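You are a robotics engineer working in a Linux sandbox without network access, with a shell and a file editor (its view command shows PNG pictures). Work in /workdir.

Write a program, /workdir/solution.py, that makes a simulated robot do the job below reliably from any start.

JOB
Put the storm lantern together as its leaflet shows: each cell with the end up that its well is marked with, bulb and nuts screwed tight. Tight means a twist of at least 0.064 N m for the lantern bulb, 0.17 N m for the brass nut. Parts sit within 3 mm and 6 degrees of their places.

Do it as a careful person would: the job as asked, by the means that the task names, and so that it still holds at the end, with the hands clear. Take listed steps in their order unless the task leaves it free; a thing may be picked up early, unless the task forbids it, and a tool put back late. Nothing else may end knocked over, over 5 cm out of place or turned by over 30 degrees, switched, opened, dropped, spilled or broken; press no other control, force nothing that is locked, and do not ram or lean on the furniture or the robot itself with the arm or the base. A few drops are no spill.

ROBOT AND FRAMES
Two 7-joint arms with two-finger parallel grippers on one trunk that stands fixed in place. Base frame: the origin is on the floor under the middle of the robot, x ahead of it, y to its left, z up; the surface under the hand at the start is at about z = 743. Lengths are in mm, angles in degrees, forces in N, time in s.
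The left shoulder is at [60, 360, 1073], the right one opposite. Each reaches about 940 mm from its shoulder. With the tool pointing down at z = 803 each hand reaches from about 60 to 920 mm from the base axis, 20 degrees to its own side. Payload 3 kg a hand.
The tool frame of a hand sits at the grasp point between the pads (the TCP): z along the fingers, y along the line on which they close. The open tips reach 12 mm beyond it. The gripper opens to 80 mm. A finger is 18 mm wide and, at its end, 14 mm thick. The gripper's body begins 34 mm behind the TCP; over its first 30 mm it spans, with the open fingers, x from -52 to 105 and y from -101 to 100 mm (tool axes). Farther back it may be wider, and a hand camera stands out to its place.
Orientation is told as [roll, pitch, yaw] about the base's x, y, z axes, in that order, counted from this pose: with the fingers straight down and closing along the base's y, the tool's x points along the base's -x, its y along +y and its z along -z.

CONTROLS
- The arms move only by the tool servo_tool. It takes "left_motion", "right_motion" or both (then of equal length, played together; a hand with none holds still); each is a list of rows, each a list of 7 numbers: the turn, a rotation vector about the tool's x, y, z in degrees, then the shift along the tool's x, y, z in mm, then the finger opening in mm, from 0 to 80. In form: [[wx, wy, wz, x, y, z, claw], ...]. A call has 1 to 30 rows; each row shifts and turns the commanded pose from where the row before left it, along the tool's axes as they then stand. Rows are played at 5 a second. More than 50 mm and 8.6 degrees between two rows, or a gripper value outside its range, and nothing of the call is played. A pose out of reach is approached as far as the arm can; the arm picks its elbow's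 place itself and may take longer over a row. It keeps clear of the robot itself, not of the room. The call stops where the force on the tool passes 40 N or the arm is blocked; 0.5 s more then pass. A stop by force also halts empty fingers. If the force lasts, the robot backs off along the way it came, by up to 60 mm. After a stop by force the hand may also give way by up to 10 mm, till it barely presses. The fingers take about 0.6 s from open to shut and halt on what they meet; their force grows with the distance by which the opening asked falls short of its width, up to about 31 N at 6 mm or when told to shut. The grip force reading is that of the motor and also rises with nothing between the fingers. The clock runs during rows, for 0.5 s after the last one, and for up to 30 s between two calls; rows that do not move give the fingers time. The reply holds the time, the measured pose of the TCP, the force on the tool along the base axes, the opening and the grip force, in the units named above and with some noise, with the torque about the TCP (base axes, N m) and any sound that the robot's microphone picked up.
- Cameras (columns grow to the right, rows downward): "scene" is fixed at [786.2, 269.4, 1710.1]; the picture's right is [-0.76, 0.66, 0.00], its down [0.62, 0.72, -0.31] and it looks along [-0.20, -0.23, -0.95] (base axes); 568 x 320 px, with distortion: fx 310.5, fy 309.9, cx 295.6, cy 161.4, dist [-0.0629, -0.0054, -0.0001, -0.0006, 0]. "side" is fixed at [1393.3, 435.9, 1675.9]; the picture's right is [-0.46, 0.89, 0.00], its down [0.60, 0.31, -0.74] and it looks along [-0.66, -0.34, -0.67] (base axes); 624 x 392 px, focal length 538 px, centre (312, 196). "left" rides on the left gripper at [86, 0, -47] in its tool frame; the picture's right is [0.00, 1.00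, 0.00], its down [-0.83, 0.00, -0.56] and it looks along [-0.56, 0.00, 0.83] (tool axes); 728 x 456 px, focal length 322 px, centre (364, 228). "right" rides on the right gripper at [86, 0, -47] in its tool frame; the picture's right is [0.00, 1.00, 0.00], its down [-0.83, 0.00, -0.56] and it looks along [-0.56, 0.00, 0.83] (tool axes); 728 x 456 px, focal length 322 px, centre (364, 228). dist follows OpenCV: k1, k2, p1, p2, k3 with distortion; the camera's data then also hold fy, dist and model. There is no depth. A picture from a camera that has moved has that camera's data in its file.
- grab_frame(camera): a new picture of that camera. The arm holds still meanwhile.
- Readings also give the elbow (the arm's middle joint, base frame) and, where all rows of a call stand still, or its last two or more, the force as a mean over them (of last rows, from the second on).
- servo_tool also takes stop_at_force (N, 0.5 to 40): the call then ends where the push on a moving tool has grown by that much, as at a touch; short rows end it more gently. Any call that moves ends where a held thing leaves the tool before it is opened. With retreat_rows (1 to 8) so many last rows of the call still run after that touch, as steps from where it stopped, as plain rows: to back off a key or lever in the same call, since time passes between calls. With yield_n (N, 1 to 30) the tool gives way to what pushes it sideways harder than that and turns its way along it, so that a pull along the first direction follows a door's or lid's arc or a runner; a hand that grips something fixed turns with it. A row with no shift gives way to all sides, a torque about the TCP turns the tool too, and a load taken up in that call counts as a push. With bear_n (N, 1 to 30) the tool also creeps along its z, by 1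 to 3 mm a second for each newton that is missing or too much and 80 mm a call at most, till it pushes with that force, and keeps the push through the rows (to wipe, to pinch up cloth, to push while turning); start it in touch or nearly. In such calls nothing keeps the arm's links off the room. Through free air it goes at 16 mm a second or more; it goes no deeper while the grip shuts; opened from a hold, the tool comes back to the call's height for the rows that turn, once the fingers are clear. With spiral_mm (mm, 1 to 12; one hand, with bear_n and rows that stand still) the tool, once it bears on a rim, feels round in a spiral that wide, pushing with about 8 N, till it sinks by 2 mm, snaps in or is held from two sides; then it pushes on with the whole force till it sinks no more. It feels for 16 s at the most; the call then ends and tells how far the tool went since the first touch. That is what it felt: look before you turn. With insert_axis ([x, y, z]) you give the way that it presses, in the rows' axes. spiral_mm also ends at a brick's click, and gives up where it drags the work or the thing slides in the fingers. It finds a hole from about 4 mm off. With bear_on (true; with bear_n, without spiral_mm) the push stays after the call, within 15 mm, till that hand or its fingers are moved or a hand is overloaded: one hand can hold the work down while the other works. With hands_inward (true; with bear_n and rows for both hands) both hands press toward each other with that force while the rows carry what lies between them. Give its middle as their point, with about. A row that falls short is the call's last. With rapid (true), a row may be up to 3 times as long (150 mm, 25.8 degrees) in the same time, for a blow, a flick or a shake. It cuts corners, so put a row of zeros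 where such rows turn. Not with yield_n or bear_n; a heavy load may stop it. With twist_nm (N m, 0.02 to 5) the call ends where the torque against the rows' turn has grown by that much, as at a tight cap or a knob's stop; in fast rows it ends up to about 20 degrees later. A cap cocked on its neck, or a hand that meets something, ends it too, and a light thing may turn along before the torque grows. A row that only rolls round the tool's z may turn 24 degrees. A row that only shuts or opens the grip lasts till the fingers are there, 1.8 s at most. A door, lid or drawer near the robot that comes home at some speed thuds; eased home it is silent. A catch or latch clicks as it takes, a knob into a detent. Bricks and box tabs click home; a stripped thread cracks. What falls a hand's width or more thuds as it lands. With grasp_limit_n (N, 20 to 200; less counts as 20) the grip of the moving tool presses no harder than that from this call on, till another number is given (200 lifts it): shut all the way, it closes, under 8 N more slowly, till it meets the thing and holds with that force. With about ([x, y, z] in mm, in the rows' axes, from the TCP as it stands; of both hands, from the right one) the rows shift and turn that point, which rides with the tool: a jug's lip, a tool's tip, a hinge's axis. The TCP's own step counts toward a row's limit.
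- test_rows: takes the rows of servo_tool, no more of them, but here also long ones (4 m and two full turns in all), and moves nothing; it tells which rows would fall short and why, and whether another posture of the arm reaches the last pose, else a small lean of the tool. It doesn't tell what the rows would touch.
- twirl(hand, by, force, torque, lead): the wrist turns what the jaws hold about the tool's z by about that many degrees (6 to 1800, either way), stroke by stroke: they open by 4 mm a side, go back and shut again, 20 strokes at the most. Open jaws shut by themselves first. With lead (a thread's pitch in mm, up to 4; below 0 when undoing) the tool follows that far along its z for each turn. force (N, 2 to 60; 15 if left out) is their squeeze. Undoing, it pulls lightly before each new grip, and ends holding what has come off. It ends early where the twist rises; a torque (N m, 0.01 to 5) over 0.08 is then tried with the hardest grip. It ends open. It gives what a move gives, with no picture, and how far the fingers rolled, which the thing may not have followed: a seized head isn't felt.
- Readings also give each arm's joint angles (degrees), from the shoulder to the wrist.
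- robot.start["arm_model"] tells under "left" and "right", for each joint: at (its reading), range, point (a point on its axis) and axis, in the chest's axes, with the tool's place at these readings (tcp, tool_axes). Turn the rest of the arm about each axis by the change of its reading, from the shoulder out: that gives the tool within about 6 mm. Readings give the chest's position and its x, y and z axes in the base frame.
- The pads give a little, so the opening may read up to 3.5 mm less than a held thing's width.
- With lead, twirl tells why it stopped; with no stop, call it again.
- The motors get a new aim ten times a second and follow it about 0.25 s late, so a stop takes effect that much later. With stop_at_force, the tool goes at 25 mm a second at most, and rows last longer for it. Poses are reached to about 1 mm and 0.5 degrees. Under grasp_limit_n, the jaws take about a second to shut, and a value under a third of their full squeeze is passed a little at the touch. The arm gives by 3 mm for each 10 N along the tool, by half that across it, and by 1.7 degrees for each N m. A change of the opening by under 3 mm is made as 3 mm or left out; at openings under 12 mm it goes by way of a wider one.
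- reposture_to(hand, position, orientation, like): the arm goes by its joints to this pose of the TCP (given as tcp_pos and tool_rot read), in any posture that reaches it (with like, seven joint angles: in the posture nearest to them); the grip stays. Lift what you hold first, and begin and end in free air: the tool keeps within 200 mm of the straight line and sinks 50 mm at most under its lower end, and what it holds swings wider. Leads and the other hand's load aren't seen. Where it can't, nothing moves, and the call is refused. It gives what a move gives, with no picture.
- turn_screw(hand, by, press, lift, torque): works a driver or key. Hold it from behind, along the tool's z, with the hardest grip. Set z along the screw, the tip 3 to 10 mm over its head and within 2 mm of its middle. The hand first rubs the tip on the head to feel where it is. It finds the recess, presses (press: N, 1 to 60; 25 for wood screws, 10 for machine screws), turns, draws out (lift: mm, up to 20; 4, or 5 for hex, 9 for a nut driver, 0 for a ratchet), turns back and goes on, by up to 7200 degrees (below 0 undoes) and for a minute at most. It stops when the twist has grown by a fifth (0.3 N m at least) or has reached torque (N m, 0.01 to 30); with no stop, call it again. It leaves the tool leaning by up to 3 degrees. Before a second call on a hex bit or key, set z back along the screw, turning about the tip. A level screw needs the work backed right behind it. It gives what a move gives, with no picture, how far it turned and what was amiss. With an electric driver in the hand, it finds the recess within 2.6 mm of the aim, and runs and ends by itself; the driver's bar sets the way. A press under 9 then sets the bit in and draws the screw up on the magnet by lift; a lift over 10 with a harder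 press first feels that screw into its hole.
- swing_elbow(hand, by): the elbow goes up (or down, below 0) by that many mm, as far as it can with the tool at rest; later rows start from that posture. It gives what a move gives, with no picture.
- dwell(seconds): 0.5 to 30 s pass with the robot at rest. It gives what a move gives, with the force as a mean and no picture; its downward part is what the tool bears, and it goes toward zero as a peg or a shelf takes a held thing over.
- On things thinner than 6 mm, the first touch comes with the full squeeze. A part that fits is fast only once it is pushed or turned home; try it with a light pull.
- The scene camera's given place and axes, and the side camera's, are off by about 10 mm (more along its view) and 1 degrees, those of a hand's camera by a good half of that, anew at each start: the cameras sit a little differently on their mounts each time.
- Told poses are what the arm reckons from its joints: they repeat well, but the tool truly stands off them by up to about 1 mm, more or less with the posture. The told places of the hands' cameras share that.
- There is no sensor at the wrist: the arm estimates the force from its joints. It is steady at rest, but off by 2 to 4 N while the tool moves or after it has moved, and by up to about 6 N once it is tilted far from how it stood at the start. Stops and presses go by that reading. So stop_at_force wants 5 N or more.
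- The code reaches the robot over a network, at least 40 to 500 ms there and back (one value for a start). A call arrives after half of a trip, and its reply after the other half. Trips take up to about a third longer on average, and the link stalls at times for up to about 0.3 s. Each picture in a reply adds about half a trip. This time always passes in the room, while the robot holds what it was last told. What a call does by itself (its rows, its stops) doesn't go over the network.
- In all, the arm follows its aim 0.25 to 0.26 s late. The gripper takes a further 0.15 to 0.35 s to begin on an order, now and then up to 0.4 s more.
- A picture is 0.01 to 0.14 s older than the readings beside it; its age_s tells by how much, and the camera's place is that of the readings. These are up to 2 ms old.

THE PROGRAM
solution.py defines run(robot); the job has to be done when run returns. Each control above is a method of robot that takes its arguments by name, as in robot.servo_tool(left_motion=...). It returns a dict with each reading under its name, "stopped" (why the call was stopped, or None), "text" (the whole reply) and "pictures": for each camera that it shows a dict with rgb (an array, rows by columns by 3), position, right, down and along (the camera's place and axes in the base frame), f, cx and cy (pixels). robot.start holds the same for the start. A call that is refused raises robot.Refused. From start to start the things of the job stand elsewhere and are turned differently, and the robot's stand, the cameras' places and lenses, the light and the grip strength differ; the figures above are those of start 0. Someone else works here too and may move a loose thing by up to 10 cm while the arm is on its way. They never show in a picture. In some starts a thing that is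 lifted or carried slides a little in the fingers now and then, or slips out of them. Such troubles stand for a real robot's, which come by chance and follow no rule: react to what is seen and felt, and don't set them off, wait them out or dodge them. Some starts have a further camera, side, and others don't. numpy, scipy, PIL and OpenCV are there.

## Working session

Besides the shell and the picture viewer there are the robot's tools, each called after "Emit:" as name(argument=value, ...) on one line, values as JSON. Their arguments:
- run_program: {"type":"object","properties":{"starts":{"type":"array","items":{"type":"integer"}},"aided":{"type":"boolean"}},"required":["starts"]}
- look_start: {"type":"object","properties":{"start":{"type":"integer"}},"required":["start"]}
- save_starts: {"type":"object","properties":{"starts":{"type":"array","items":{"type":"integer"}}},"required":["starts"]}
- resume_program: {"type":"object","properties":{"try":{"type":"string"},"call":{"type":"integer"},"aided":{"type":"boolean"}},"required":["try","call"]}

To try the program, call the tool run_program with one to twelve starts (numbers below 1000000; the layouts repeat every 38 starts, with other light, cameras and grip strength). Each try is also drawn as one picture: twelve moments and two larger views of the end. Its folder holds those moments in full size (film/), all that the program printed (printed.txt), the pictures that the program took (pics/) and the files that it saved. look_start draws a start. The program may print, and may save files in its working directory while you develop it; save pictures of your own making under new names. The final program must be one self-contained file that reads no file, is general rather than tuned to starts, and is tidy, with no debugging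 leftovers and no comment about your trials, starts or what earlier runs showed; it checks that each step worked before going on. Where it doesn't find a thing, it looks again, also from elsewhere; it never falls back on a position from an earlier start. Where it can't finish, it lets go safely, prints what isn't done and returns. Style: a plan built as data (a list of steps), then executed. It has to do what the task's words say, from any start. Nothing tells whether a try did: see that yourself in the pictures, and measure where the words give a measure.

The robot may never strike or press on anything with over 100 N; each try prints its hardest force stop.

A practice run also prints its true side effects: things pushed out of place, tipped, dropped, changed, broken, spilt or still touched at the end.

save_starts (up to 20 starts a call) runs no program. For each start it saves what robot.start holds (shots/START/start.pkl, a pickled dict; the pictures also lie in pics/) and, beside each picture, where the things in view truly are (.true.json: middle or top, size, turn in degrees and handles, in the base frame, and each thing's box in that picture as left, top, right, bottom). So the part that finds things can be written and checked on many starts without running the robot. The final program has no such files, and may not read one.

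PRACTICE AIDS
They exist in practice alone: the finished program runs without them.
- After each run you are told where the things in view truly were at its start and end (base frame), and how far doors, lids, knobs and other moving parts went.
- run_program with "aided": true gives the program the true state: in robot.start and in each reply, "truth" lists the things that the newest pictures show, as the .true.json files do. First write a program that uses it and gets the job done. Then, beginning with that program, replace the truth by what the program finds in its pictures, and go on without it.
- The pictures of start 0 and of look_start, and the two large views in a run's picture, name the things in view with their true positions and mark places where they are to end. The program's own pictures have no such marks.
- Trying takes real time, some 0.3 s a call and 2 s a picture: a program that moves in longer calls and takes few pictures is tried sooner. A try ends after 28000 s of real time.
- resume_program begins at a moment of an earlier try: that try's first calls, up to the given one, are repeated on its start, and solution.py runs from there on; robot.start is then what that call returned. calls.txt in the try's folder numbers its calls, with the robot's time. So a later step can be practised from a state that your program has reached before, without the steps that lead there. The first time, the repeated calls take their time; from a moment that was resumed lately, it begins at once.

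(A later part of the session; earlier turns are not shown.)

```bash
cd /workdir/dev; cat p2_shapes.py p2_parts.py p2_view.py
```

```text
# ---------------------------------------------------------------- shapes

RAY_STEPS = np.r_[1, 2, 3.5, 6, 9:170:4]


class Body:
    """A profile of (radius, height), bottom up, swept round an upright axis or a rectangle.

    `sharp` lists the profile's corners that show as lines; the rest show only as an outline.
    """

    def __init__(self, profile, sharp=(), at=(0, 0), core=(0, 0), hollow=False, outlined=True):
        self.profile = np.array(profile, float)
        self.at, self.core = np.array(at, float), np.array(core, float)
        self.hollow, self.outlined = hollow, outlined and not hollow
        rings = [self.ring(*corner) for corner in self.profile]
        self.points = np.concatenate([points for points, _ in rings])
        self.outward = np.concatenate([outward for _, outward in rings])
        self.corner = np.concatenate([np.full(len(points), k) for k, (points, _) in enumerate(rings)])
        self.sharp = np.isin(self.corner, sharp)

    def ring(self, radius, height, spacing=2.0):
        points, outward = [], []
        count = max(3, int(radius * np.pi / 2 / spacing))
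        for quarter, signs in enumerate(((1, 1), (-1, 1), (-1, -1), (1, -1))):
            middle = np.r_[self.at + self.core * signs, height]
            arc = [heading(90 * (quarter + (k + 0.5) / count)) for k in range(count)]
            side, ahead = heading(90 * quarter + 90), heading(90 * quarter + 180)
            flat = np.arange(spacing / 2, 2 * self.core[quarter % 2], spacing)
            points += [middle + radius * way for way in arc] + [middle + radius * side + s * ahead for s in flat]
            outward += arc + [side] * len(flat)
        return np.array(points), np.array(outward)

    def skin(self):
        """Points all over the top and the sides."""
        line = np.vstack([(0, self.profile[-1, 1]), self.profile[::-1]])
        rings = [self.ring(*corner)[0] for a, b in zip(line, line[1:])
                 for corner in np.linspace(b, a, int(np.linalg.norm(a - b) / 4) + 2)]
        xs, ys = np.meshgrid(*[np.arange(-half, half + 1, 4) for half in self.core])
        top = np.c_[xs.ravel(), ys.ravel(), np.zeros(xs.size)] + np.r_[self.at, self.profile[-1, 1]]
        return np.concatenate(rings + [top])

    def edges(self, eye):
        """Points and directions of the lines that the body would show from `eye`."""
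        keep = self.sharp
        walls = []
        if self.outlined:
            rise = np.diff(np.vstack([self.profile[0] - (1, 0), self.profile, self.profile[-1] - (1, 0)]), axis=0)
            ray = eye - self.points
            level = np.einsum('ij,ij->i', ray, self.outward)
            below, above = (rise[k, 1] * level - rise[k, 0] * ray[:, 2] > 0 for k in (self.corner, self.corner + 1))
            keep = keep | (below != above)
            walls = [] if self.core.any() else self.walls(eye)
        lines = [(self.points[keep], np.cross(Z, self.outward[keep]))] + walls
        return np.concatenate([p for p, _ in lines]), np.concatenate([t for _, t in lines])

    def walls(self, eye, spacing=2.0):
        lines, away = [], eye[:2] - self.at
        for (r0, z0), (r1, z1) in zip(self.profile, self.profile[1:]):
            cosine = (r0 - (r1 - r0) / max(z1 - z0, 1e-6) * (z0 - eye[2])) / max(np.hypot(*away), 1e-6)
            if z1 > z0 and abs(cosine) < 0.98:
                for sign in (1, -1):
                    way = heading(bearing(away) + sign * np.degrees(np.arccos(cosine)))
                    a, b = np.r_[self.at, z0] + r0 * way, np.r_[self.at, z1] + r1 * way
                    count = max(1, int(np.linalg.norm(b - a) / spacing))
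                    share = (np.arange(count)[:, None] + 0.5) / count
                    lines.append((a + share * (b - a), np.tile(unit(b - a), (count, 1))))
        return lines

    def contains(self, points, margin):
        flat = np.maximum(np.abs(points[..., :2] - self.at) - self.core, 0)
        radius = np.interp(points[..., 2], self.profile[:, 1], self.profile[:, 0])
        return ((np.hypot(flat[..., 0], flat[..., 1]) < radius - margin)
                & (points[..., 2] > self.profile[0, 1] + margin) & (points[..., 2] < self.profile[-1, 1] - margin))


class Shape:
    """The look of a part: its bodies less its hollows."""

    def __init__(self, *bodies, clear=False):
        self.bodies, self.clear = bodies, clear
        skin = np.concatenate([body.skin() for body in bodies if not body.hollow])
        skin = skin[~self.contains(skin, 0.5)]
        for body in bodies:
            skin = skin[~body.contains(skin, -0.1)] if body.hollow else skin
        self.cloud = skin[np.unique((skin / 3).round(), axis=0, return_index=True)[1]]
        self.low, self.high = skin.min(axis=0), skin.max(axis=0)
        self.height = self.high[2]

    def contains(self, points, margin=0.15):
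        inside = np.zeros(points.shape[:-1], bool)
        for body in self.bodies:
            inside = inside & ~body.contains(points, -margin) if body.hollow else inside | body.contains(points, margin)
        return inside

    def hides(self, points, eye, margin=0.15):
        if self.clear or not len(points):
            return np.zeros(len(points), bool)
        rays = points[:, None] + unit(eye - points)[:, None] * RAY_STEPS[:, None]
        hit = ((rays > self.low) & (rays < self.high)).all(axis=2)
        hit[hit] = self.contains(rays[hit], margin)
        return hit.any(axis=1)

    def edges(self, eye):
        lines = [body.edges(eye) for body in self.bodies]
        points, tangents = np.concatenate([p for p, _ in lines]), np.concatenate([t for _, t in lines])
        seen = ~self.hides(points, eye)
        return points[seen], tangents[seen]


def ears(bottom, top):
    return [body for side in (1, -1) for body in (
        Body([(7.5, bottom), (7.5, top)], sharp=[1], at=(side * 53.5, 0), core=(10, 1.4)),
        Body([(3.3, bottom), (3.3, top)], sharp=[1], at=(side * ROD_X, 0), hollow=True))]


TABLE = 743.0
ROD_X, ROD_TOP, WELL_XY, DECK = 62.0, 172.0, 23.0, 48.0
CORNERS = ((1, 1), (-1, 1), (-1, -1), (1, -1))
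BASE = Shape(
    Body([(18.3, 1), (18.3, DECK)], sharp=[1], core=(31.6, 31.6)),
    *[Body([(16.95, 8), (16.95, DECK)], sharp=[1], at=np.multiply(c, WELL_XY), hollow=True) for c in CORNERS],
    *[Body([(2.8, 23), (2.8, 150), (2.95, 151), (2.95, 170.4), (2, ROD_TOP)], sharp=[4], at=(x, 0))
      for x in (ROD_X, -ROD_X)],
    *[Body([(1, 0), (1, 20)], at=(x, 0), core=(9, 8), outlined=False) for x in (60, -60)])
LID = Shape(
    Body([(18.3, 0), (18.3, 25.4)], sharp=[1], core=(31.5, 31.5)), *ears(0, 7.7),
    Body([(25.2, 25.4), (25.2, 29.5)], sharp=[0]), Body([(23.7, 25.4), (23.7, 29.5)], sharp=[0, 1], hollow=True),
    Body([(13.1, 25.4), (13.1, 43.9)], sharp=[0, 1]), Body([(7.2, 30), (7.2, 43.9)], sharp=[1], hollow=True))
HOOD = Shape(
    Body([(49.9, 6), (49.9, 11), (15, 24)]), *ears(6.5, 10.7),
    Body([(4, 24), (4, 54)], core=(14, 0.1), outlined=False))
CELL = Shape(Body([(13.6, 0), (15.6, 0.01), (16.2, 0.6), (16.2, 41.2), (16.2, 59.4), (15.6, 60), (12.9, 60.01)],
                  sharp=[0, 3, 6]))
CONE = Shape(
    Body([(21.4, 0), (22, 4.4), (22, 8.6), (16.4, 17.2)], sharp=[3]),
    Body([(13.4, 0.8), (13.4, 17.2)], sharp=[0, 1], hollow=True))
GLOBE = Shape(
    Body([(29.25, 0), (29.25, 76)], sharp=[1]), Body([(26.8, 0), (26.8, 76)], sharp=[0, 1], hollow=True), clear=True)
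BULB = Shape(Body([(6.6, 0), (6.6, 12), (10.8, 12.01), (15.1, 16.2), (15.1, 42.2), (12.1, 51), (6.2, 56.1), (1, 57.5)],
                  sharp=[0, 1, 2]))
NUT = Shape(
    Body([(7.7, 0), (7.7, 6.2), (12.1, 6.21), (12.1, 15), (11.2, 16.1)]),
    Body([(2.8, 0), (2.8, 16.1)], sharp=[1], hollow=True))
STAND = Shape(Body([(12, 0), (12, 16)], sharp=[1]), Body([(7.5, 0), (7.5, 16)], sharp=[1], hollow=True))


# Colour tests take the logarithms of red : green, blue : green, and green : the green of the table nearby.

def green(red, blue, light):
    return red < -0.13


def yellow(red, blue, light):
    return (blue < -0.42) & (red > -0.05) & (light > -1)


def navy(red, blue, light):
    return (blue > -0.05) & (red < 0.03)


def white(red, blue, light):
    return (light > 0.1) & (np.abs(red) < 0.15) & (blue > -0.22)


def shade(red, blue, light):
    return (light < -0.3) & (red > -0.15)


def plain(red, blue, light):
    return (np.abs(light) < 0.45) & (red > -0.15) & (blue > -0.45)


def circle(radius, height):
    return np.array([radius * heading(angle) + height * Z for angle in range(0, 360, 30)])


def hold_at(height, pitch, roll=0.0, twist=0.0):
    """A part's pose in the tool frame: gripped at a height on its axis, the tool pitched away from that axis."""
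    return inverse(shift(0, 0, height) @ turn(roll * Z) @ turn((180 + pitch) * Y) @ turn(twist * Z))


def holds(width, *grips, rolls=range(0, 360, 15), twist=0):
    """(hold, width between the pads) for each (height, pitch) and each roll about the part's axis."""
    return [(hold_at(height, signed, roll, twist), width)
            for height, pitch in grips for roll in rolls for signed in sorted({pitch, -pitch % 360})]


@dataclass(eq=False)
class Kind:
    """What a sort of part looks like, how it may rest, and where it can be gripped."""
    name: str
    shape: Shape
    count: int
    colours: list
    holds: list
    tilts: tuple = (0,)         # of its axis at rest on the table; the usual one first
    round: bool = True
    tippy: bool = False
    least_score: float = 0.45

    def resting(self, tilt):
        """Its pose on a table at the origin."""
        pose = turn(tilt * Y) @ shift(0, 0, -self.shape.height / 2)
        return moved(pose, -apply(pose, self.shape.cloud)[:, 2].min() * Z)


KINDS = {kind.name: kind for kind in (
    Kind('base', BASE, 1, [(green, circle(46, DECK + 0.1))],
         holds(36, (DECK - 2, 0), rolls=(45, 135, 225, 315)), round=False),
    Kind('battery lid', LID, 1, [(green, circle(40, 25.5)), (white, circle(10, 44))],
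         holds(26.2, (45.5, 0), (47, 15), (48, 30), (48, 42), rolls=range(0, 360, 5)), round=False),
    Kind('hood', HOOD, 1, [(green, circle(40, 15))],
         holds(8, (48, 0), (48, 15), (48, 30), (48, 42), rolls=(0, 180))
         + holds(36, (42, 15), (42, 30), (42, 42), rolls=(90, 270)), round=False),
    Kind('globe', GLOBE, 1, [],
         holds(58.5, (68, 0), (66, 15), (64, 30), (62, 42), (20, 90), (8, 180)), tilts=(0, 90), least_score=0.3),
    Kind('cell', CELL, 4, [(yellow, circle(14.5, 60.1)), (yellow, circle(16.3, 45)), (navy, circle(16.3, 22))],
         holds(32.4, (55, 0), (52, 15), (50, 30), (49, 42), (47, 55), (44, 90), (16, 90), (5, 180))
         + holds(61, (30.5, 90), twist=90), tilts=(0, 90, 180), tippy=True),
    Kind('bulb', BULB, 1, [(white, circle(15.2, 35)), (white, circle(12.3, 51))],
         holds(30.2, (47, 0), (21, 90), (21, 105), (21, 120), (21, 75))
         + holds(57.5, (28.7, 90), twist=90) + holds(57.5, (28.7, 90), twist=-90), tilts=(90,), tippy=True),
    Kind('reflector cone', CONE, 1, [(shade, circle(7, 1)), (plain, circle(19.5, 13))],
         holds(44, (13.5, 0), (15, 15), (16, 30), (16, 42), (3, 180)), tilts=(0, 180), least_score=0.35),
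    Kind('brass nut', NUT, 2, [(yellow, circle(7.5, 16.2)), (yellow, circle(12.2, 11))],
         holds(24.2, (18, 0), (16, 15), (16, 30), (16, 42), (11, 90), (4, 180)), tilts=(0, 40, 75, 180), tippy=True),
    Kind('bulb stand', STAND, 1, [(white, circle(9.8, 16.1)), (shade, circle(3, 8))], holds=[], least_score=0.62))}


@dataclass(eq=False)
class Part:
    kind: Kind
    pose: np.ndarray
    placed: bool = False
    score: float = 0.0          # how well the last pictures showed it

    @property
    def thing(self):
        return self.kind.shape, self.pose

    @property
    def cloud(self):
        return apply(self.pose, self.kind.shape.cloud)

    @property
    def middle(self):
        return apply(self.pose, (0, 0, min(self.kind.shape.height, 76) / 2))

    def overlaps(self, other):
        if np.linalg.norm(self.middle - other.middle) > 160:
            return False
        gaps = cKDTree(other.cloud[:, :2]).query(self.cloud[::3, :2])[0]
        return np.mean(gaps < 3) > 0.3

# ---------------------------------------------------------------- pictures

CAMERA = np.array([85.7, 0.0, -47.0])


def nudge(change):
    """Small change of a pose, given as a turn and a shift."""
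    return shift(change[3:]) @ turn(change[:3])


class View:
    """A picture from a hand camera."""

    def __init__(self, arm, picture):
        self.arm, self.tool, self.width = arm, arm.tool, arm.width
        self.told = shift(apply(arm.tool, CAMERA))
        self.told[:3, :3] = Rotation.from_matrix(np.array([picture[k] for k in ('right', 'down', 'along')]).T).as_matrix()
        self.focal, self.centre = picture['f'], np.array([picture['cx'], picture['cy']]) - 0.5
        self.image = cv2.GaussianBlur(np.asarray(picture['rgb'], np.float32), (0, 0), 0.6)
        self.blockers = []
        self.mask_fingers()

    def mask_fingers(self):
        self.free = np.zeros(self.image.shape[:2], np.uint8)
        self.free[4:-4, 4:-4] = 1
        for box in finger_boxes(self.width):
            outline = self.project(apply(self.tool, box_corners(box, 1.0)))
            cv2.fillConvexPoly(self.free, cv2.convexHull(outline.round().astype(np.int32)), 0)

    @property
    def camera(self):
        return self.told @ nudge(self.arm.mount_error)

    def project(self, points, camera=None):
        local = apply(inverse(self.camera if camera is None else camera), points)
        return self.centre + self.focal * local[..., :2] / np.maximum(local[..., 2:], 1)

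    def sample(self, pixels):
        grid = pixels.reshape(len(pixels), -1, 2).astype(np.float32)
        return cv2.remap(self.image, grid, None, cv2.INTER_CUBIC, borderMode=cv2.BORDER_REPLICATE).reshape(*pixels.shape[:-1], 3)

    def shows(self, points, others=()):
        """Which of the points are in the picture, behind neither the fingers nor other things."""
        columns, rows = np.clip(self.project(points).round(), 0, np.array(self.free.shape[::-1]) - 1).astype(int).T
        seen, eye = self.free[rows, columns] > 0, self.camera[:3, 3]
        for shape, pose in [*others, *self.blockers]:
            back = inverse(pose)
            seen[seen] = ~shape.hides(apply(back, points[seen]), apply(back, eye))
        return seen

    def match(self, things, reach, others=()):
        """Seek the lines of (shape, pose) pairs within `reach` pixels of where they should show."""
        points, tangents = [], []
        for k, (shape, pose) in enumerate(things):
            own, ways = shape.edges(apply(inverse(pose), self.camera[:3, 3]))
            seen = self.shows(apply(pose, own), [*things[:k], *things[k + 1:], *others])
            points.append(apply(pose, own[seen]))
            tangents.append(ways[seen] @ pose[:3, :3].T)
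        points, tangents = np.concatenate(points), np.concatenate(tangents)
        if not len(points):
            return Match(self, points, np.zeros((0, 2)), np.zeros((0, 2)), np.zeros(0))
        pixels = self.project(points)
        along = unit(self.project(points + 0.3 * tangents) - pixels)
        normals = along[:, ::-1] * (1, -1)
        offsets = np.arange(-reach - 1, reach + 1.01, 0.5)
        lines = pixels[:, None] + offsets[:, None] * normals[:, None]
        colours = sum(self.sample(lines + k * along[:, None]) for k in (-1.2, 0, 1.2)) / 3
        slope = np.linalg.norm(colours[:, 2:] - colours[:, :-2], axis=2)
        before, middle, after = slope[:, :-2], slope[:, 1:-1], slope[:, 2:]
        offsets = offsets[2:-2]
        worth = np.where((middle >= before) & (middle > after), middle / (middle + 12), 0)
        best = np.argmax(worth * np.exp(-0.5 * (offsets / (0.8 * reach)) ** 2), axis=1)
        a, b, c, strength = (values[np.arange(len(best)), best] for values in (before, middle, after, worth))
        found = offsets[best] + 0.25 * np.clip((a - c) / np.minimum(a - 2 * b + c, -1e-6), -1, 1)
        return Match(self, points, normals, pixels + found[:, None] * normals, np.clip(strength * 1.6 - 0.2, 0, 1))


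@dataclass
class Match:
    """Points in the room, with the lines in a picture that they should lie on."""
    view: View
    points: np.ndarray
    normals: np.ndarray
    pixels: np.ndarray
    strength: np.ndarray

    def misses(self, motion, camera=None):
        return np.einsum('ij,ij->i', self.view.project(apply(motion, self.points), camera) - self.pixels, self.normals)


def solve(misses, strength, start, spread, scale):
    """Robust least squares; each unknown is expected within its `spread` of zero."""
    values, free = np.array(start, float), np.flatnonzero(spread)
    for _ in range(4):
        now = misses(values)
        slopes = np.array([misses(values + 0.01 * np.eye(len(values))[k]) - now for k in free]).T / 0.01
        weighted = slopes.T * (strength / (1 + (now / scale) ** 2) ** 2)
        prior = 1 / np.asarray(spread, float)[free] ** 2
        values[free] -= np.linalg.solve(weighted @ slopes + np.diag(prior), weighted @ now + prior * values[free])
    return values


def fit(things, views, pivot, spread, others=(), reach=6):
    """The motion that lays the things' lines onto the pictures, and the share of the lines found.

    `spread` tells how far they may turn about, and shift along, the axes of `pivot`.
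    """
    def motion(values):
        return pivot @ nudge(values) @ inverse(pivot)

    def misses(values):
        return np.concatenate([match.misses(motion(values) @ inverse(tried)) for match in matches])
    change = np.zeros(6)
    for within in [r for r in (24, 16, 11, 8, 6, 4, 3, 2) if r <= reach]:
        tried = motion(change)
        matches = [view.match([(shape, tried @ pose) for shape, pose in things], within, others) for view in views]
        strength = np.concatenate([match.strength for match in matches])
        if len(strength) < 15:
            return np.eye(4), 0.0
        change = solve(misses, strength, change, spread, within / 2.5)
    return motion(change), float(np.mean(np.minimum(2 * strength, 1) * np.exp(-misses(change) ** 2)))
```

```bash
cd /workdir/dev; cat p2_find.py p3_arm.py
```

```text
# ---------------------------------------------------------------- finding things

class Survey:
    """Pictures laid onto level planes over a square of the table."""
    GRID = 2.0

    def __init__(self, views, middle, half):
        self.views, self.corner = views, np.array(middle[:2], float) - half
        self.size = int(2 * half / self.GRID) + 1
        self.levels = {}

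    def lines_at(self, height):
        """How strongly, and at which doubled angle, the pictures show a line at each grid point."""
        if height not in self.levels:
            total, count = np.zeros((2, self.size, self.size), np.float32), 0
            ys, xs = np.mgrid[:self.size, :self.size].astype(np.float32) * self.GRID
            for view in self.views:
                plane = inverse(view.camera) @ shift(self.corner, height)
                local = plane[:3][:, [0, 1, 3]] * (self.GRID, self.GRID, 1)
                lens = np.array([[view.focal, 0, view.centre[0]], [0, view.focal, view.centre[1]], [0, 0, 1]])
                flat, free = (cv2.warpPerspective(image, lens @ local, xs.shape, flags=cv2.INTER_LINEAR | cv2.WARP_INVERSE_MAP)
                              for image in (view.image, view.free))
                eye = (view.camera[:3, 3] - np.r_[self.corner, height]).astype(np.float32)
                steepness = eye[2] ** 2 / ((xs - eye[0]) ** 2 + (ys - eye[1]) ** 2 + eye[2] ** 2)
                ahead = plane[2, 0] * xs + plane[2, 1] * ys + plane[2, 3] > 0
                weight = cv2.erode(free, np.ones((3, 3))) * ahead * np.clip(steepness * 2 - 0.6, 0, 1).astype(np.float32)
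                dx, dy = (cv2.Sobel(flat, -1, *order, scale=1 / 8) for order in ((1, 0), (0, 1)))
                xx, yy, xy = (np.einsum('ijk,ijk->ij', a, b) for a, b in ((dx, dx), (dy, dy), (dx, dy)))
                total += np.array([xx - yy, 2 * xy]) * (weight / (xx + yy + 6))
                count = count + weight
            self.levels[height] = total / (count + 0.25)
        return self.levels[height]

    def candidates(self, shape, rest, yaws, number):
        """The likeliest poses of a shape that lies on the table as `rest` says."""
        points, tangents = shape.edges(apply(inverse(rest), (3, 2, 3000)))
        points, tangents = apply(rest, points), tangents @ rest[:3, :3].T
        low = (np.abs(tangents[:, 2]) < 0.5) & (points[:, 2] < 110)
        points, tangents = points[low], tangents[low]
        heights = (points[:, 2] / 4).round() * 4
        half = int(np.hypot(points[:, 0], points[:, 1]).max() / self.GRID) + 2
        scores = []
        for yaw in yaws:
            columns, rows = (apply(turn(yaw * Z), points)[:, :2] / self.GRID + half).round().astype(int).T
            angles = 2 * (np.arctan2(tangents[:, 1], tangents[:, 0]) + np.radians(yaw + 90))
            score = 0
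            for height in np.unique(heights):
                here = heights == height
                for lines, part in zip(self.lines_at(TABLE + height), (np.cos(angles), np.sin(angles))):
                    kernel = np.zeros((2 * half + 1,) * 2, np.float32)
                    np.add.at(kernel, (rows[here], columns[here]), part[here] / len(points))
                    score = score + cv2.filter2D(lines, -1, kernel, borderType=cv2.BORDER_CONSTANT)
            scores.append(score)
        scores = np.array(scores)
        best = scores.max(axis=0)
        rows, columns = np.nonzero((best == cv2.dilate(best, np.ones((9, 9)))) & (best > 0.08))
        order = np.argsort(-best[rows, columns])[:number]
        return [shift(self.corner + self.GRID * np.array([columns[k], rows[k]]), TABLE)
                @ turn(yaws[scores[:, rows[k], columns[k]].argmax()] * Z) @ rest for k in order]

    def find(self, kind, tilts, number, known):
        """Parts of a kind that rest at one of the tilts and are none of the known ones, the surest first."""
        found = []
        for tilt in tilts:
            yaws = np.arange(0, 180, 6) if not kind.round else np.arange(0, 360, 12) if tilt % 180 else [0]
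            for pose in self.candidates(kind.shape, kind.resting(tilt), yaws, number + 4 + len(known)):
                part = Part(kind, pose)
                if not any(part.overlaps(other) for other in known):
                    found += [part] if rate(part, self.views, known) > kind.least_score else []
        parts = []
        for part in sorted(found, key=lambda part: -part.score):
            if not any(part.overlaps(other) for other in [*known, *parts]):
                parts.append(part)
        return parts[:number]


def best_views(views, part, others):
    """The nearest pictures of the part, all from the same camera."""
    probes = part.cloud[::max(1, len(part.cloud) // 40)]

    def worth(view):
        ray = view.camera[:3, 3] - part.middle
        return view.shows(probes, others).mean() ** 2 * ray[2] / (ray @ ray)
    ranked = sorted(((worth(view), view) for view in views), key=lambda pair: -pair[0])
    top, first = ranked[0]
    return [view for value, view in ranked if view.arm is first.arm and value >= top / 2][:3]


def rate(part, views, known):
    """Fit a part that rests on the table to the pictures; returns how sure it is that it is there."""
    others = [other.thing for other in known if np.linalg.norm(other.middle - part.middle) < 250]
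    views = best_views(views, part, others)
    tilt = 6 if part.kind.tippy else 0.2
    motion, score = fit([part.thing], views, shift(part.middle), (tilt, tilt, 6, 4, 4, 1), others)
    part.pose = spun_like(motion @ part.pose, part.pose) if part.kind.round else motion @ part.pose
    part.score = score * min(1.0, 0.3 + 1.4 * colour_share(part, views, others))
    return part.score


def colour_share(part, views, others):
    """Share of the part's telltale spots that show in the colour they should have."""
    hits = []
    for view in views:
        round_it = np.array([np.r_[part.middle[:2], TABLE] + 50 * heading(a) for a in range(0, 360, 20)])
        ground = np.median(view.sample(view.project(round_it))[:, 1]) + 3
        for test, spots in part.kind.colours:
            spots = apply(part.pose, spots)
            spots = spots[view.shows(spots, [part.thing, *others])]
            if len(spots):
                red, green, blue = np.log(np.maximum(view.sample(view.project(spots)), 0) + 3).T
                hits += list(test(red - green, blue - green, green - np.log(ground)))
    return float(np.mean(hits)) if hits else 1.0


def sight_base(view, middle, half, yaws):
    """The base as one picture shows it, allowing for a camera that sits askew; None if it is not there."""
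    survey, best, least = Survey([view], middle, half), None, 0.6
    for lift in (0, 12, -12, 24, -24):
        for guess in survey.candidates(BASE, shift(0, 0, lift), yaws, 2):
            for pose in (guess, guess @ turn(90 * Z)):
                motion, score = fit([(BASE, pose)], [view], view.camera, (0.7, 0.7, 2, 6, 6, 10), reach=8)
                if score > least and colour_share(Part(KINDS['base'], motion @ pose), [view], ()) > 0.3:
                    best, least = motion @ pose, score
        if least > 0.7:
            break
    return best


def calibrate(arm, base, views):
    """Work out from pictures of the base how the camera truly sits on its mount.

    Returns the base's pose as this arm reckons it, and the share of the base's lines that agree.
    """
    def misses(values):
        pose, error = base @ nudge(values[:6]), nudge(values[6:])
        return np.concatenate([match.misses(pose @ inverse(seen), match.view.told @ error) for seen, match in sights])
    sights = []
    for view in views:
        seen = sight_base(view, base[:3, 3], 100, bearing(base[:3, 0]) + np.array([-3, 0, 3]))
        if seen is not None:
            seen = seen if seen[:3, 0] @ base[:3, 0] > 0 else seen @ turn(180 * Z)
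            if angle_between(seen[:3, 0], base[:3, 0]) < 10:
                sights.append((seen, view.match([(BASE, seen)], 2)))
    if len(sights) < 4:
        return base, 0.0
    strength = np.concatenate([match.strength for _, match in sights])
    values = np.zeros(12)
    for scale in (100, 10, 3, 1, 0.8):
        values = solve(misses, strength, values, (0.05, 0.05, 10, 20, 20, 2, 1, 1, 1, 6, 6, 10), scale)
    arm.mount_error = values[6:]
    for view in views:
        view.mask_fingers()
    return base @ nudge(values[:6]), float(np.mean(np.abs(misses(values))[strength > 0.3] < 1))

# ---------------------------------------------------------------- arms

OPEN = 80.0
FINGER_REACH = 12.0
FLIP = np.diag([-1.0, 1.0, -1.0])       # the tool's axes where its told angles are zero
HAND_BOXES = [((-21, -102, -112), (21, 102, -34)),    # body
              ((-52, -16, -83), (-21, 16, -46)),      # box on its back
              ((21, -5, -100), (80, 5, -72)),         # camera stalk
              ((75, -13, -83), (111, 13, -47)),       # camera
              ((-26, -60, -112), (26, 60, -72)),      # shoulder of the body
              ((-32, -32, -112), (32, 32, -88))]      # flange


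def finger_boxes(opening):
    boxes = []
    for side in (1, -1):
        for half_x, inner, outer, back, front in ((9, 0, 14.5, -8, FINGER_REACH), (10.5, 8, 26, -34, -8)):
            ys = sorted([side * (opening / 2 + inner), side * (opening / 2 + outer)])
            boxes.append(((-half_x, ys[0], back), (half_x, ys[1], front)))
    return boxes


def hand_gap(tool, boxes, points):
    """Least distance, up to 40 mm, from the hand's boxes and its wrist to any of the points."""
    local = apply(inverse(tool), points)
    low, high = np.array(HAND_BOXES + boxes, float).transpose(1, 0, 2)
    local = local[(local[:, 2] < high[:, 2].max() + 40) & (np.abs(local[:, :2]) < 150).all(axis=1)]
    if not len(local):
        return 40.0
    outside = np.maximum(np.maximum(low[:, None] - local, local - high[:, None]), 0)
    gap = np.sqrt(np.einsum('bij,bij->bi', outside, outside).min())
    wrist = np.hypot(np.maximum(np.hypot(local[:, 0], local[:, 1]) - 45, 0), np.maximum(local[:, 2] + 110, 0))
    return float(min(gap, wrist.min(), 40.0))


def box_corners(box, margin=0.0):
    ends = np.add(box, [[-margin], [margin]])
    return np.array([(x, y, z) for x in ends[:, 0] for y in ends[:, 1] for z in ends[:, 2]])


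def hand_corners(tool, boxes):
    return apply(tool, np.concatenate([box_corners(box) for box in HAND_BOXES + boxes]))


def hand_shape(opening):
    return Shape(*[Body([(0.5, low[2]), (0.5, high[2])], at=np.add(low, high)[:2] / 2,
                        core=np.subtract(high, low)[:2] / 2) for low, high in HAND_BOXES + finger_boxes(opening)])


def segment_gap(a, b, points):
    along = np.clip((points - a) @ (b - a) / ((b - a) @ (b - a)), 0, 1)
    return float(np.linalg.norm(points - a - along[:, None] * (b - a), axis=1).min())


class Trouble(Exception):
    """A step did not work out; the message says what was seen or felt."""


class Arm:
    """One arm: its kinematics, its moves and its camera."""

    def __init__(self, robot, side):
        self.robot, self.side = robot, side
        model = robot.start['arm_model'][side]
        chest = np.eye(4)
        chest[:3, :3] = np.array(robot.start['chest axes']).T
        chest[:3, 3] = robot.start['chest position']
        self.rest_joints = np.array(model['at'], float)
        self.limits = np.array(model['range'], float)
        self.points = apply(chest, model['point'])
        self.axes = unit(np.array(model['axis']) @ chest[:3, :3].T)
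        self.rest_tool = shift(apply(chest, model['tcp']))
        self.rest_tool[:3, :3] = Rotation.from_matrix(chest[:3, :3] @ np.array(model['tool_axes']).T).as_matrix()
        self.roll_sign = np.sign(self.axes[6] @ self.rest_tool[:3, 2])
        self.shoulder = self.points[0]
        self.mount_error = np.zeros(6)
        self.opening = OPEN
        self.held = None        # the part in the fingers
        self.hold = None        # its pose in the tool frame
        self.held_width = 0.0
        self.take(robot.start)
        self.aim = self.tool

    # -- readings

    def take(self, reply):
        self.reply = reply
        self.tool = shift(reply[self.side + '_tcp_pos'])
        angles = Rotation.from_euler('xyz', reply[self.side + '_tool_rot'], degrees=True)
        self.tool[:3, :3] = angles.as_matrix() @ FLIP
        self.joints = np.array(reply[self.side + '_joint angles'], float)
        self.width = reply[self.side + '_grip_width']
        self.force = np.array(reply[self.side + '_contact_force'], float)
        self.torque = np.array(reply[self.side + '_wrist_torque'], float)
        if self.held:
            self.held.pose = self.tool @ self.hold

    def boxes(self):
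        """The fingers, and what they hold, as boxes in the tool frame."""
        if not self.held:
            return finger_boxes(self.opening)
        cloud = apply(self.hold, self.held.kind.shape.cloud)
        return finger_boxes(self.width) + [(cloud.min(axis=0), cloud.max(axis=0))]

    def look(self):
        picture = self.robot.grab_frame(camera=self.side)['pictures'][self.side]
        return View(self, picture)

    # -- kinematics

    def forward(self, joints):
        chain, points, axes = np.eye(4), [], []
        for point, axis, angle in zip(self.points, self.axes, joints - self.rest_joints):
            points.append(chain[:3, :3] @ point + chain[:3, 3])
            axes.append(chain[:3, :3] @ axis)
            joint = turn(axis * angle)
            joint[:3, 3] = point - joint[:3, :3] @ point
            chain = chain @ joint
        return chain @ self.rest_tool, np.array(points), np.array(axes)

    def posture(self, tool):
        """Joint angles that reach the pose with the elbow up and room to spare, or None."""
        if np.linalg.norm(tool[:3, 3] - 207 * tool[:3, 2] - self.shoulder) > 805:
            return None
        first = self.axes[0][2] * bearing(tool[:3, 3] - 207 * tool[:3, 2] - self.shoulder)
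        joints = np.array([first, 15, 0, 110, 0, 60, 0.0])
        joints[6] = self.roll_sign * bearing((inverse(self.forward(joints)[0]) @ tool)[:3, 0])
        for _ in range(30):
            now, points, axes = self.forward(joints)
            error = np.r_[(tool[:3, 3] - now[:3, 3]) / 300, now[:3, :3] @ np.radians(turn_between(now, tool))]
            if np.linalg.norm(error) < 0.002:
                break
            jacobian = np.r_[np.cross(axes, now[:3, 3] - points).T / 300, axes.T]
            jacobian[:, 2] = 0
            step = np.degrees(jacobian.T @ np.linalg.solve(jacobian @ jacobian.T + 1e-3 * np.eye(6), error))
            joints = joints + step * min(1, 30 / np.abs(step).max())
            joints[3] = max(joints[3], 31)
        else:
            return None
        middle = self.limits[6].mean()
        joints[6] = middle + wrap(joints[6] - middle)
        return joints if self.joint_room(joints) > 2 else None

    def joint_room(self, joints):
        return float(np.minimum(joints - self.limits[:, 0], self.limits[:, 1] - joints).min())

    def roll_room(self, joints):
        """How far the wrist can still roll clockwise."""
        return float(np.max(self.roll_sign * (self.limits[6] - joints[6])))

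    def link_gap(self, joints, points):
        """Least distance from the forearm and the wrist to any of the points."""
        tool, at, _ = self.forward(joints)
        wrist_end = tool[:3, 3] - 207 * tool[:3, 2]
        return min(segment_gap(at[3], at[4], points) - 65, segment_gap(at[4], wrist_end, points) - 58)

    # -- moves

    def rows(self, way, step, swing):
        rows, pose = [], self.aim
        for goal in way:
            rotation, offset = turn_between(pose, goal), goal[:3, 3] - pose[:3, 3]
            count = max(1, int(np.ceil(max(np.linalg.norm(offset) / step, np.linalg.norm(rotation) / swing))))
            for _ in range(count):
                along = pose[:3, :3].T @ offset / count
                rows.append([float(v) for v in (*rotation / count, *along, self.opening)])
                pose = pose @ shift(along) @ turn(rotation / count)
        return rows

    def play(self, rows, **options):
        """Send rows; returns why they were stopped, or None."""
        for first in range(0, len(rows), 30):
            self.take(self.robot.servo_tool(**{self.side + '_motion': rows[first:first + 30]}, **options))
            if self.reply['stopped']:
                break
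        return self.reply['stopped']

    def follow(self, way, step=40.0, swing=8.0, **options):
        """Go through the poses in straight lines; returns why it was stopped, or None."""
        rows = self.rows(way, step, swing)
        stopped = self.play(rows + [[0.0] * 6 + [self.opening]], **options)
        self.aim = way[-1]
        if stopped or distance(self.aim, self.tool) > 0.9 or np.linalg.norm(turn_between(self.aim, self.tool)) > 0.7:
            self.aim = self.tool
        return stopped

    def move(self, *way, step=40.0):
        """A move through free air, which has to arrive."""
        for _ in range(3):
            stopped = self.follow(way, step)
            if stopped:
                raise Trouble(f'the {self.side} arm {stopped}')
            if distance(self.tool, way[-1]) < 0.9 and np.linalg.norm(turn_between(self.tool, way[-1])) < 0.7:
                return
            way = way[-1:]
        DEBUG('short', self.side, (way[-1] - self.tool)[:3, 3], turn_between(self.tool, way[-1]), self.joints, self.posture(way[-1]), self.reply['text'].split('chest axes')[1][50:])
        if distance(self.tool, way[-1]) > 3:
            raise Trouble(f'the {self.side} arm falls short of its goal')

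    def crossing(self, start, goal):
        """Poses from start to goal that roll the wrist the way its joint allows."""
        joints = self.posture(goal)
        if joints is None:
            raise Trouble(f'the {self.side} arm cannot reach its goal')
        roll_a, roll_b = self.roll_sign * self.joints[6], self.roll_sign * joints[6]
        a, b = start @ turn(-roll_a * Z), goal @ turn(-roll_b * Z)
        swing = turn_between(a, b)

        def between(s):
            pose = a @ turn(s * swing) @ turn((roll_a + s * (roll_b - roll_a)) * Z)
            return moved(pose, s * (goal[:3, 3] - start[:3, 3]))
        total = sum(np.linalg.norm(turn_between(between(s), between(s + 0.1))) for s in np.arange(10) / 10)
        count = max(1, int(np.ceil(max(total / 7.6, distance(start, goal) / 39))))
        return [between((k + 1) / count) for k in range(count)]

    def wound(self):
        """Whether the arm has let its upper part turn far from the posture that the plans reckon with."""
        return abs(self.joints[2]) > 45

    def reposture(self, tool):
        """Go to a pose by the joints, so as to arrive with the elbow up."""
        angles = Rotation.from_matrix(tool[:3, :3] @ FLIP).as_euler('xyz', degrees=True)
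        self.take(self.robot.reposture_to(hand=self.side, position=tool[:3, 3].tolist(), orientation=angles.tolist(),
                                          like=self.posture(tool).tolist()))
        self.aim = self.tool
        if self.reply['stopped']:
            raise Trouble(f"the {self.side} arm {self.reply['stopped']}")

    def grip(self, opening, **options):
        self.opening = float(np.clip(opening, 0, OPEN))
        self.play([[0.0] * 6 + [self.opening]], **options)

    def twirl(self, **options):
        """Turn what is between the fingers; returns how far they rolled, and whether the twist rose."""
        self.held = None
        self.take(self.robot.twirl(hand=self.side, **options))
        self.aim, self.opening = self.tool, self.width
        stopped = self.reply['stopped'] or ''
        if stopped and 'twist' not in stopped:
            raise Trouble(f'turning ended early: {stopped}')
        return self.reply['fingers rolled'], bool(stopped)
```

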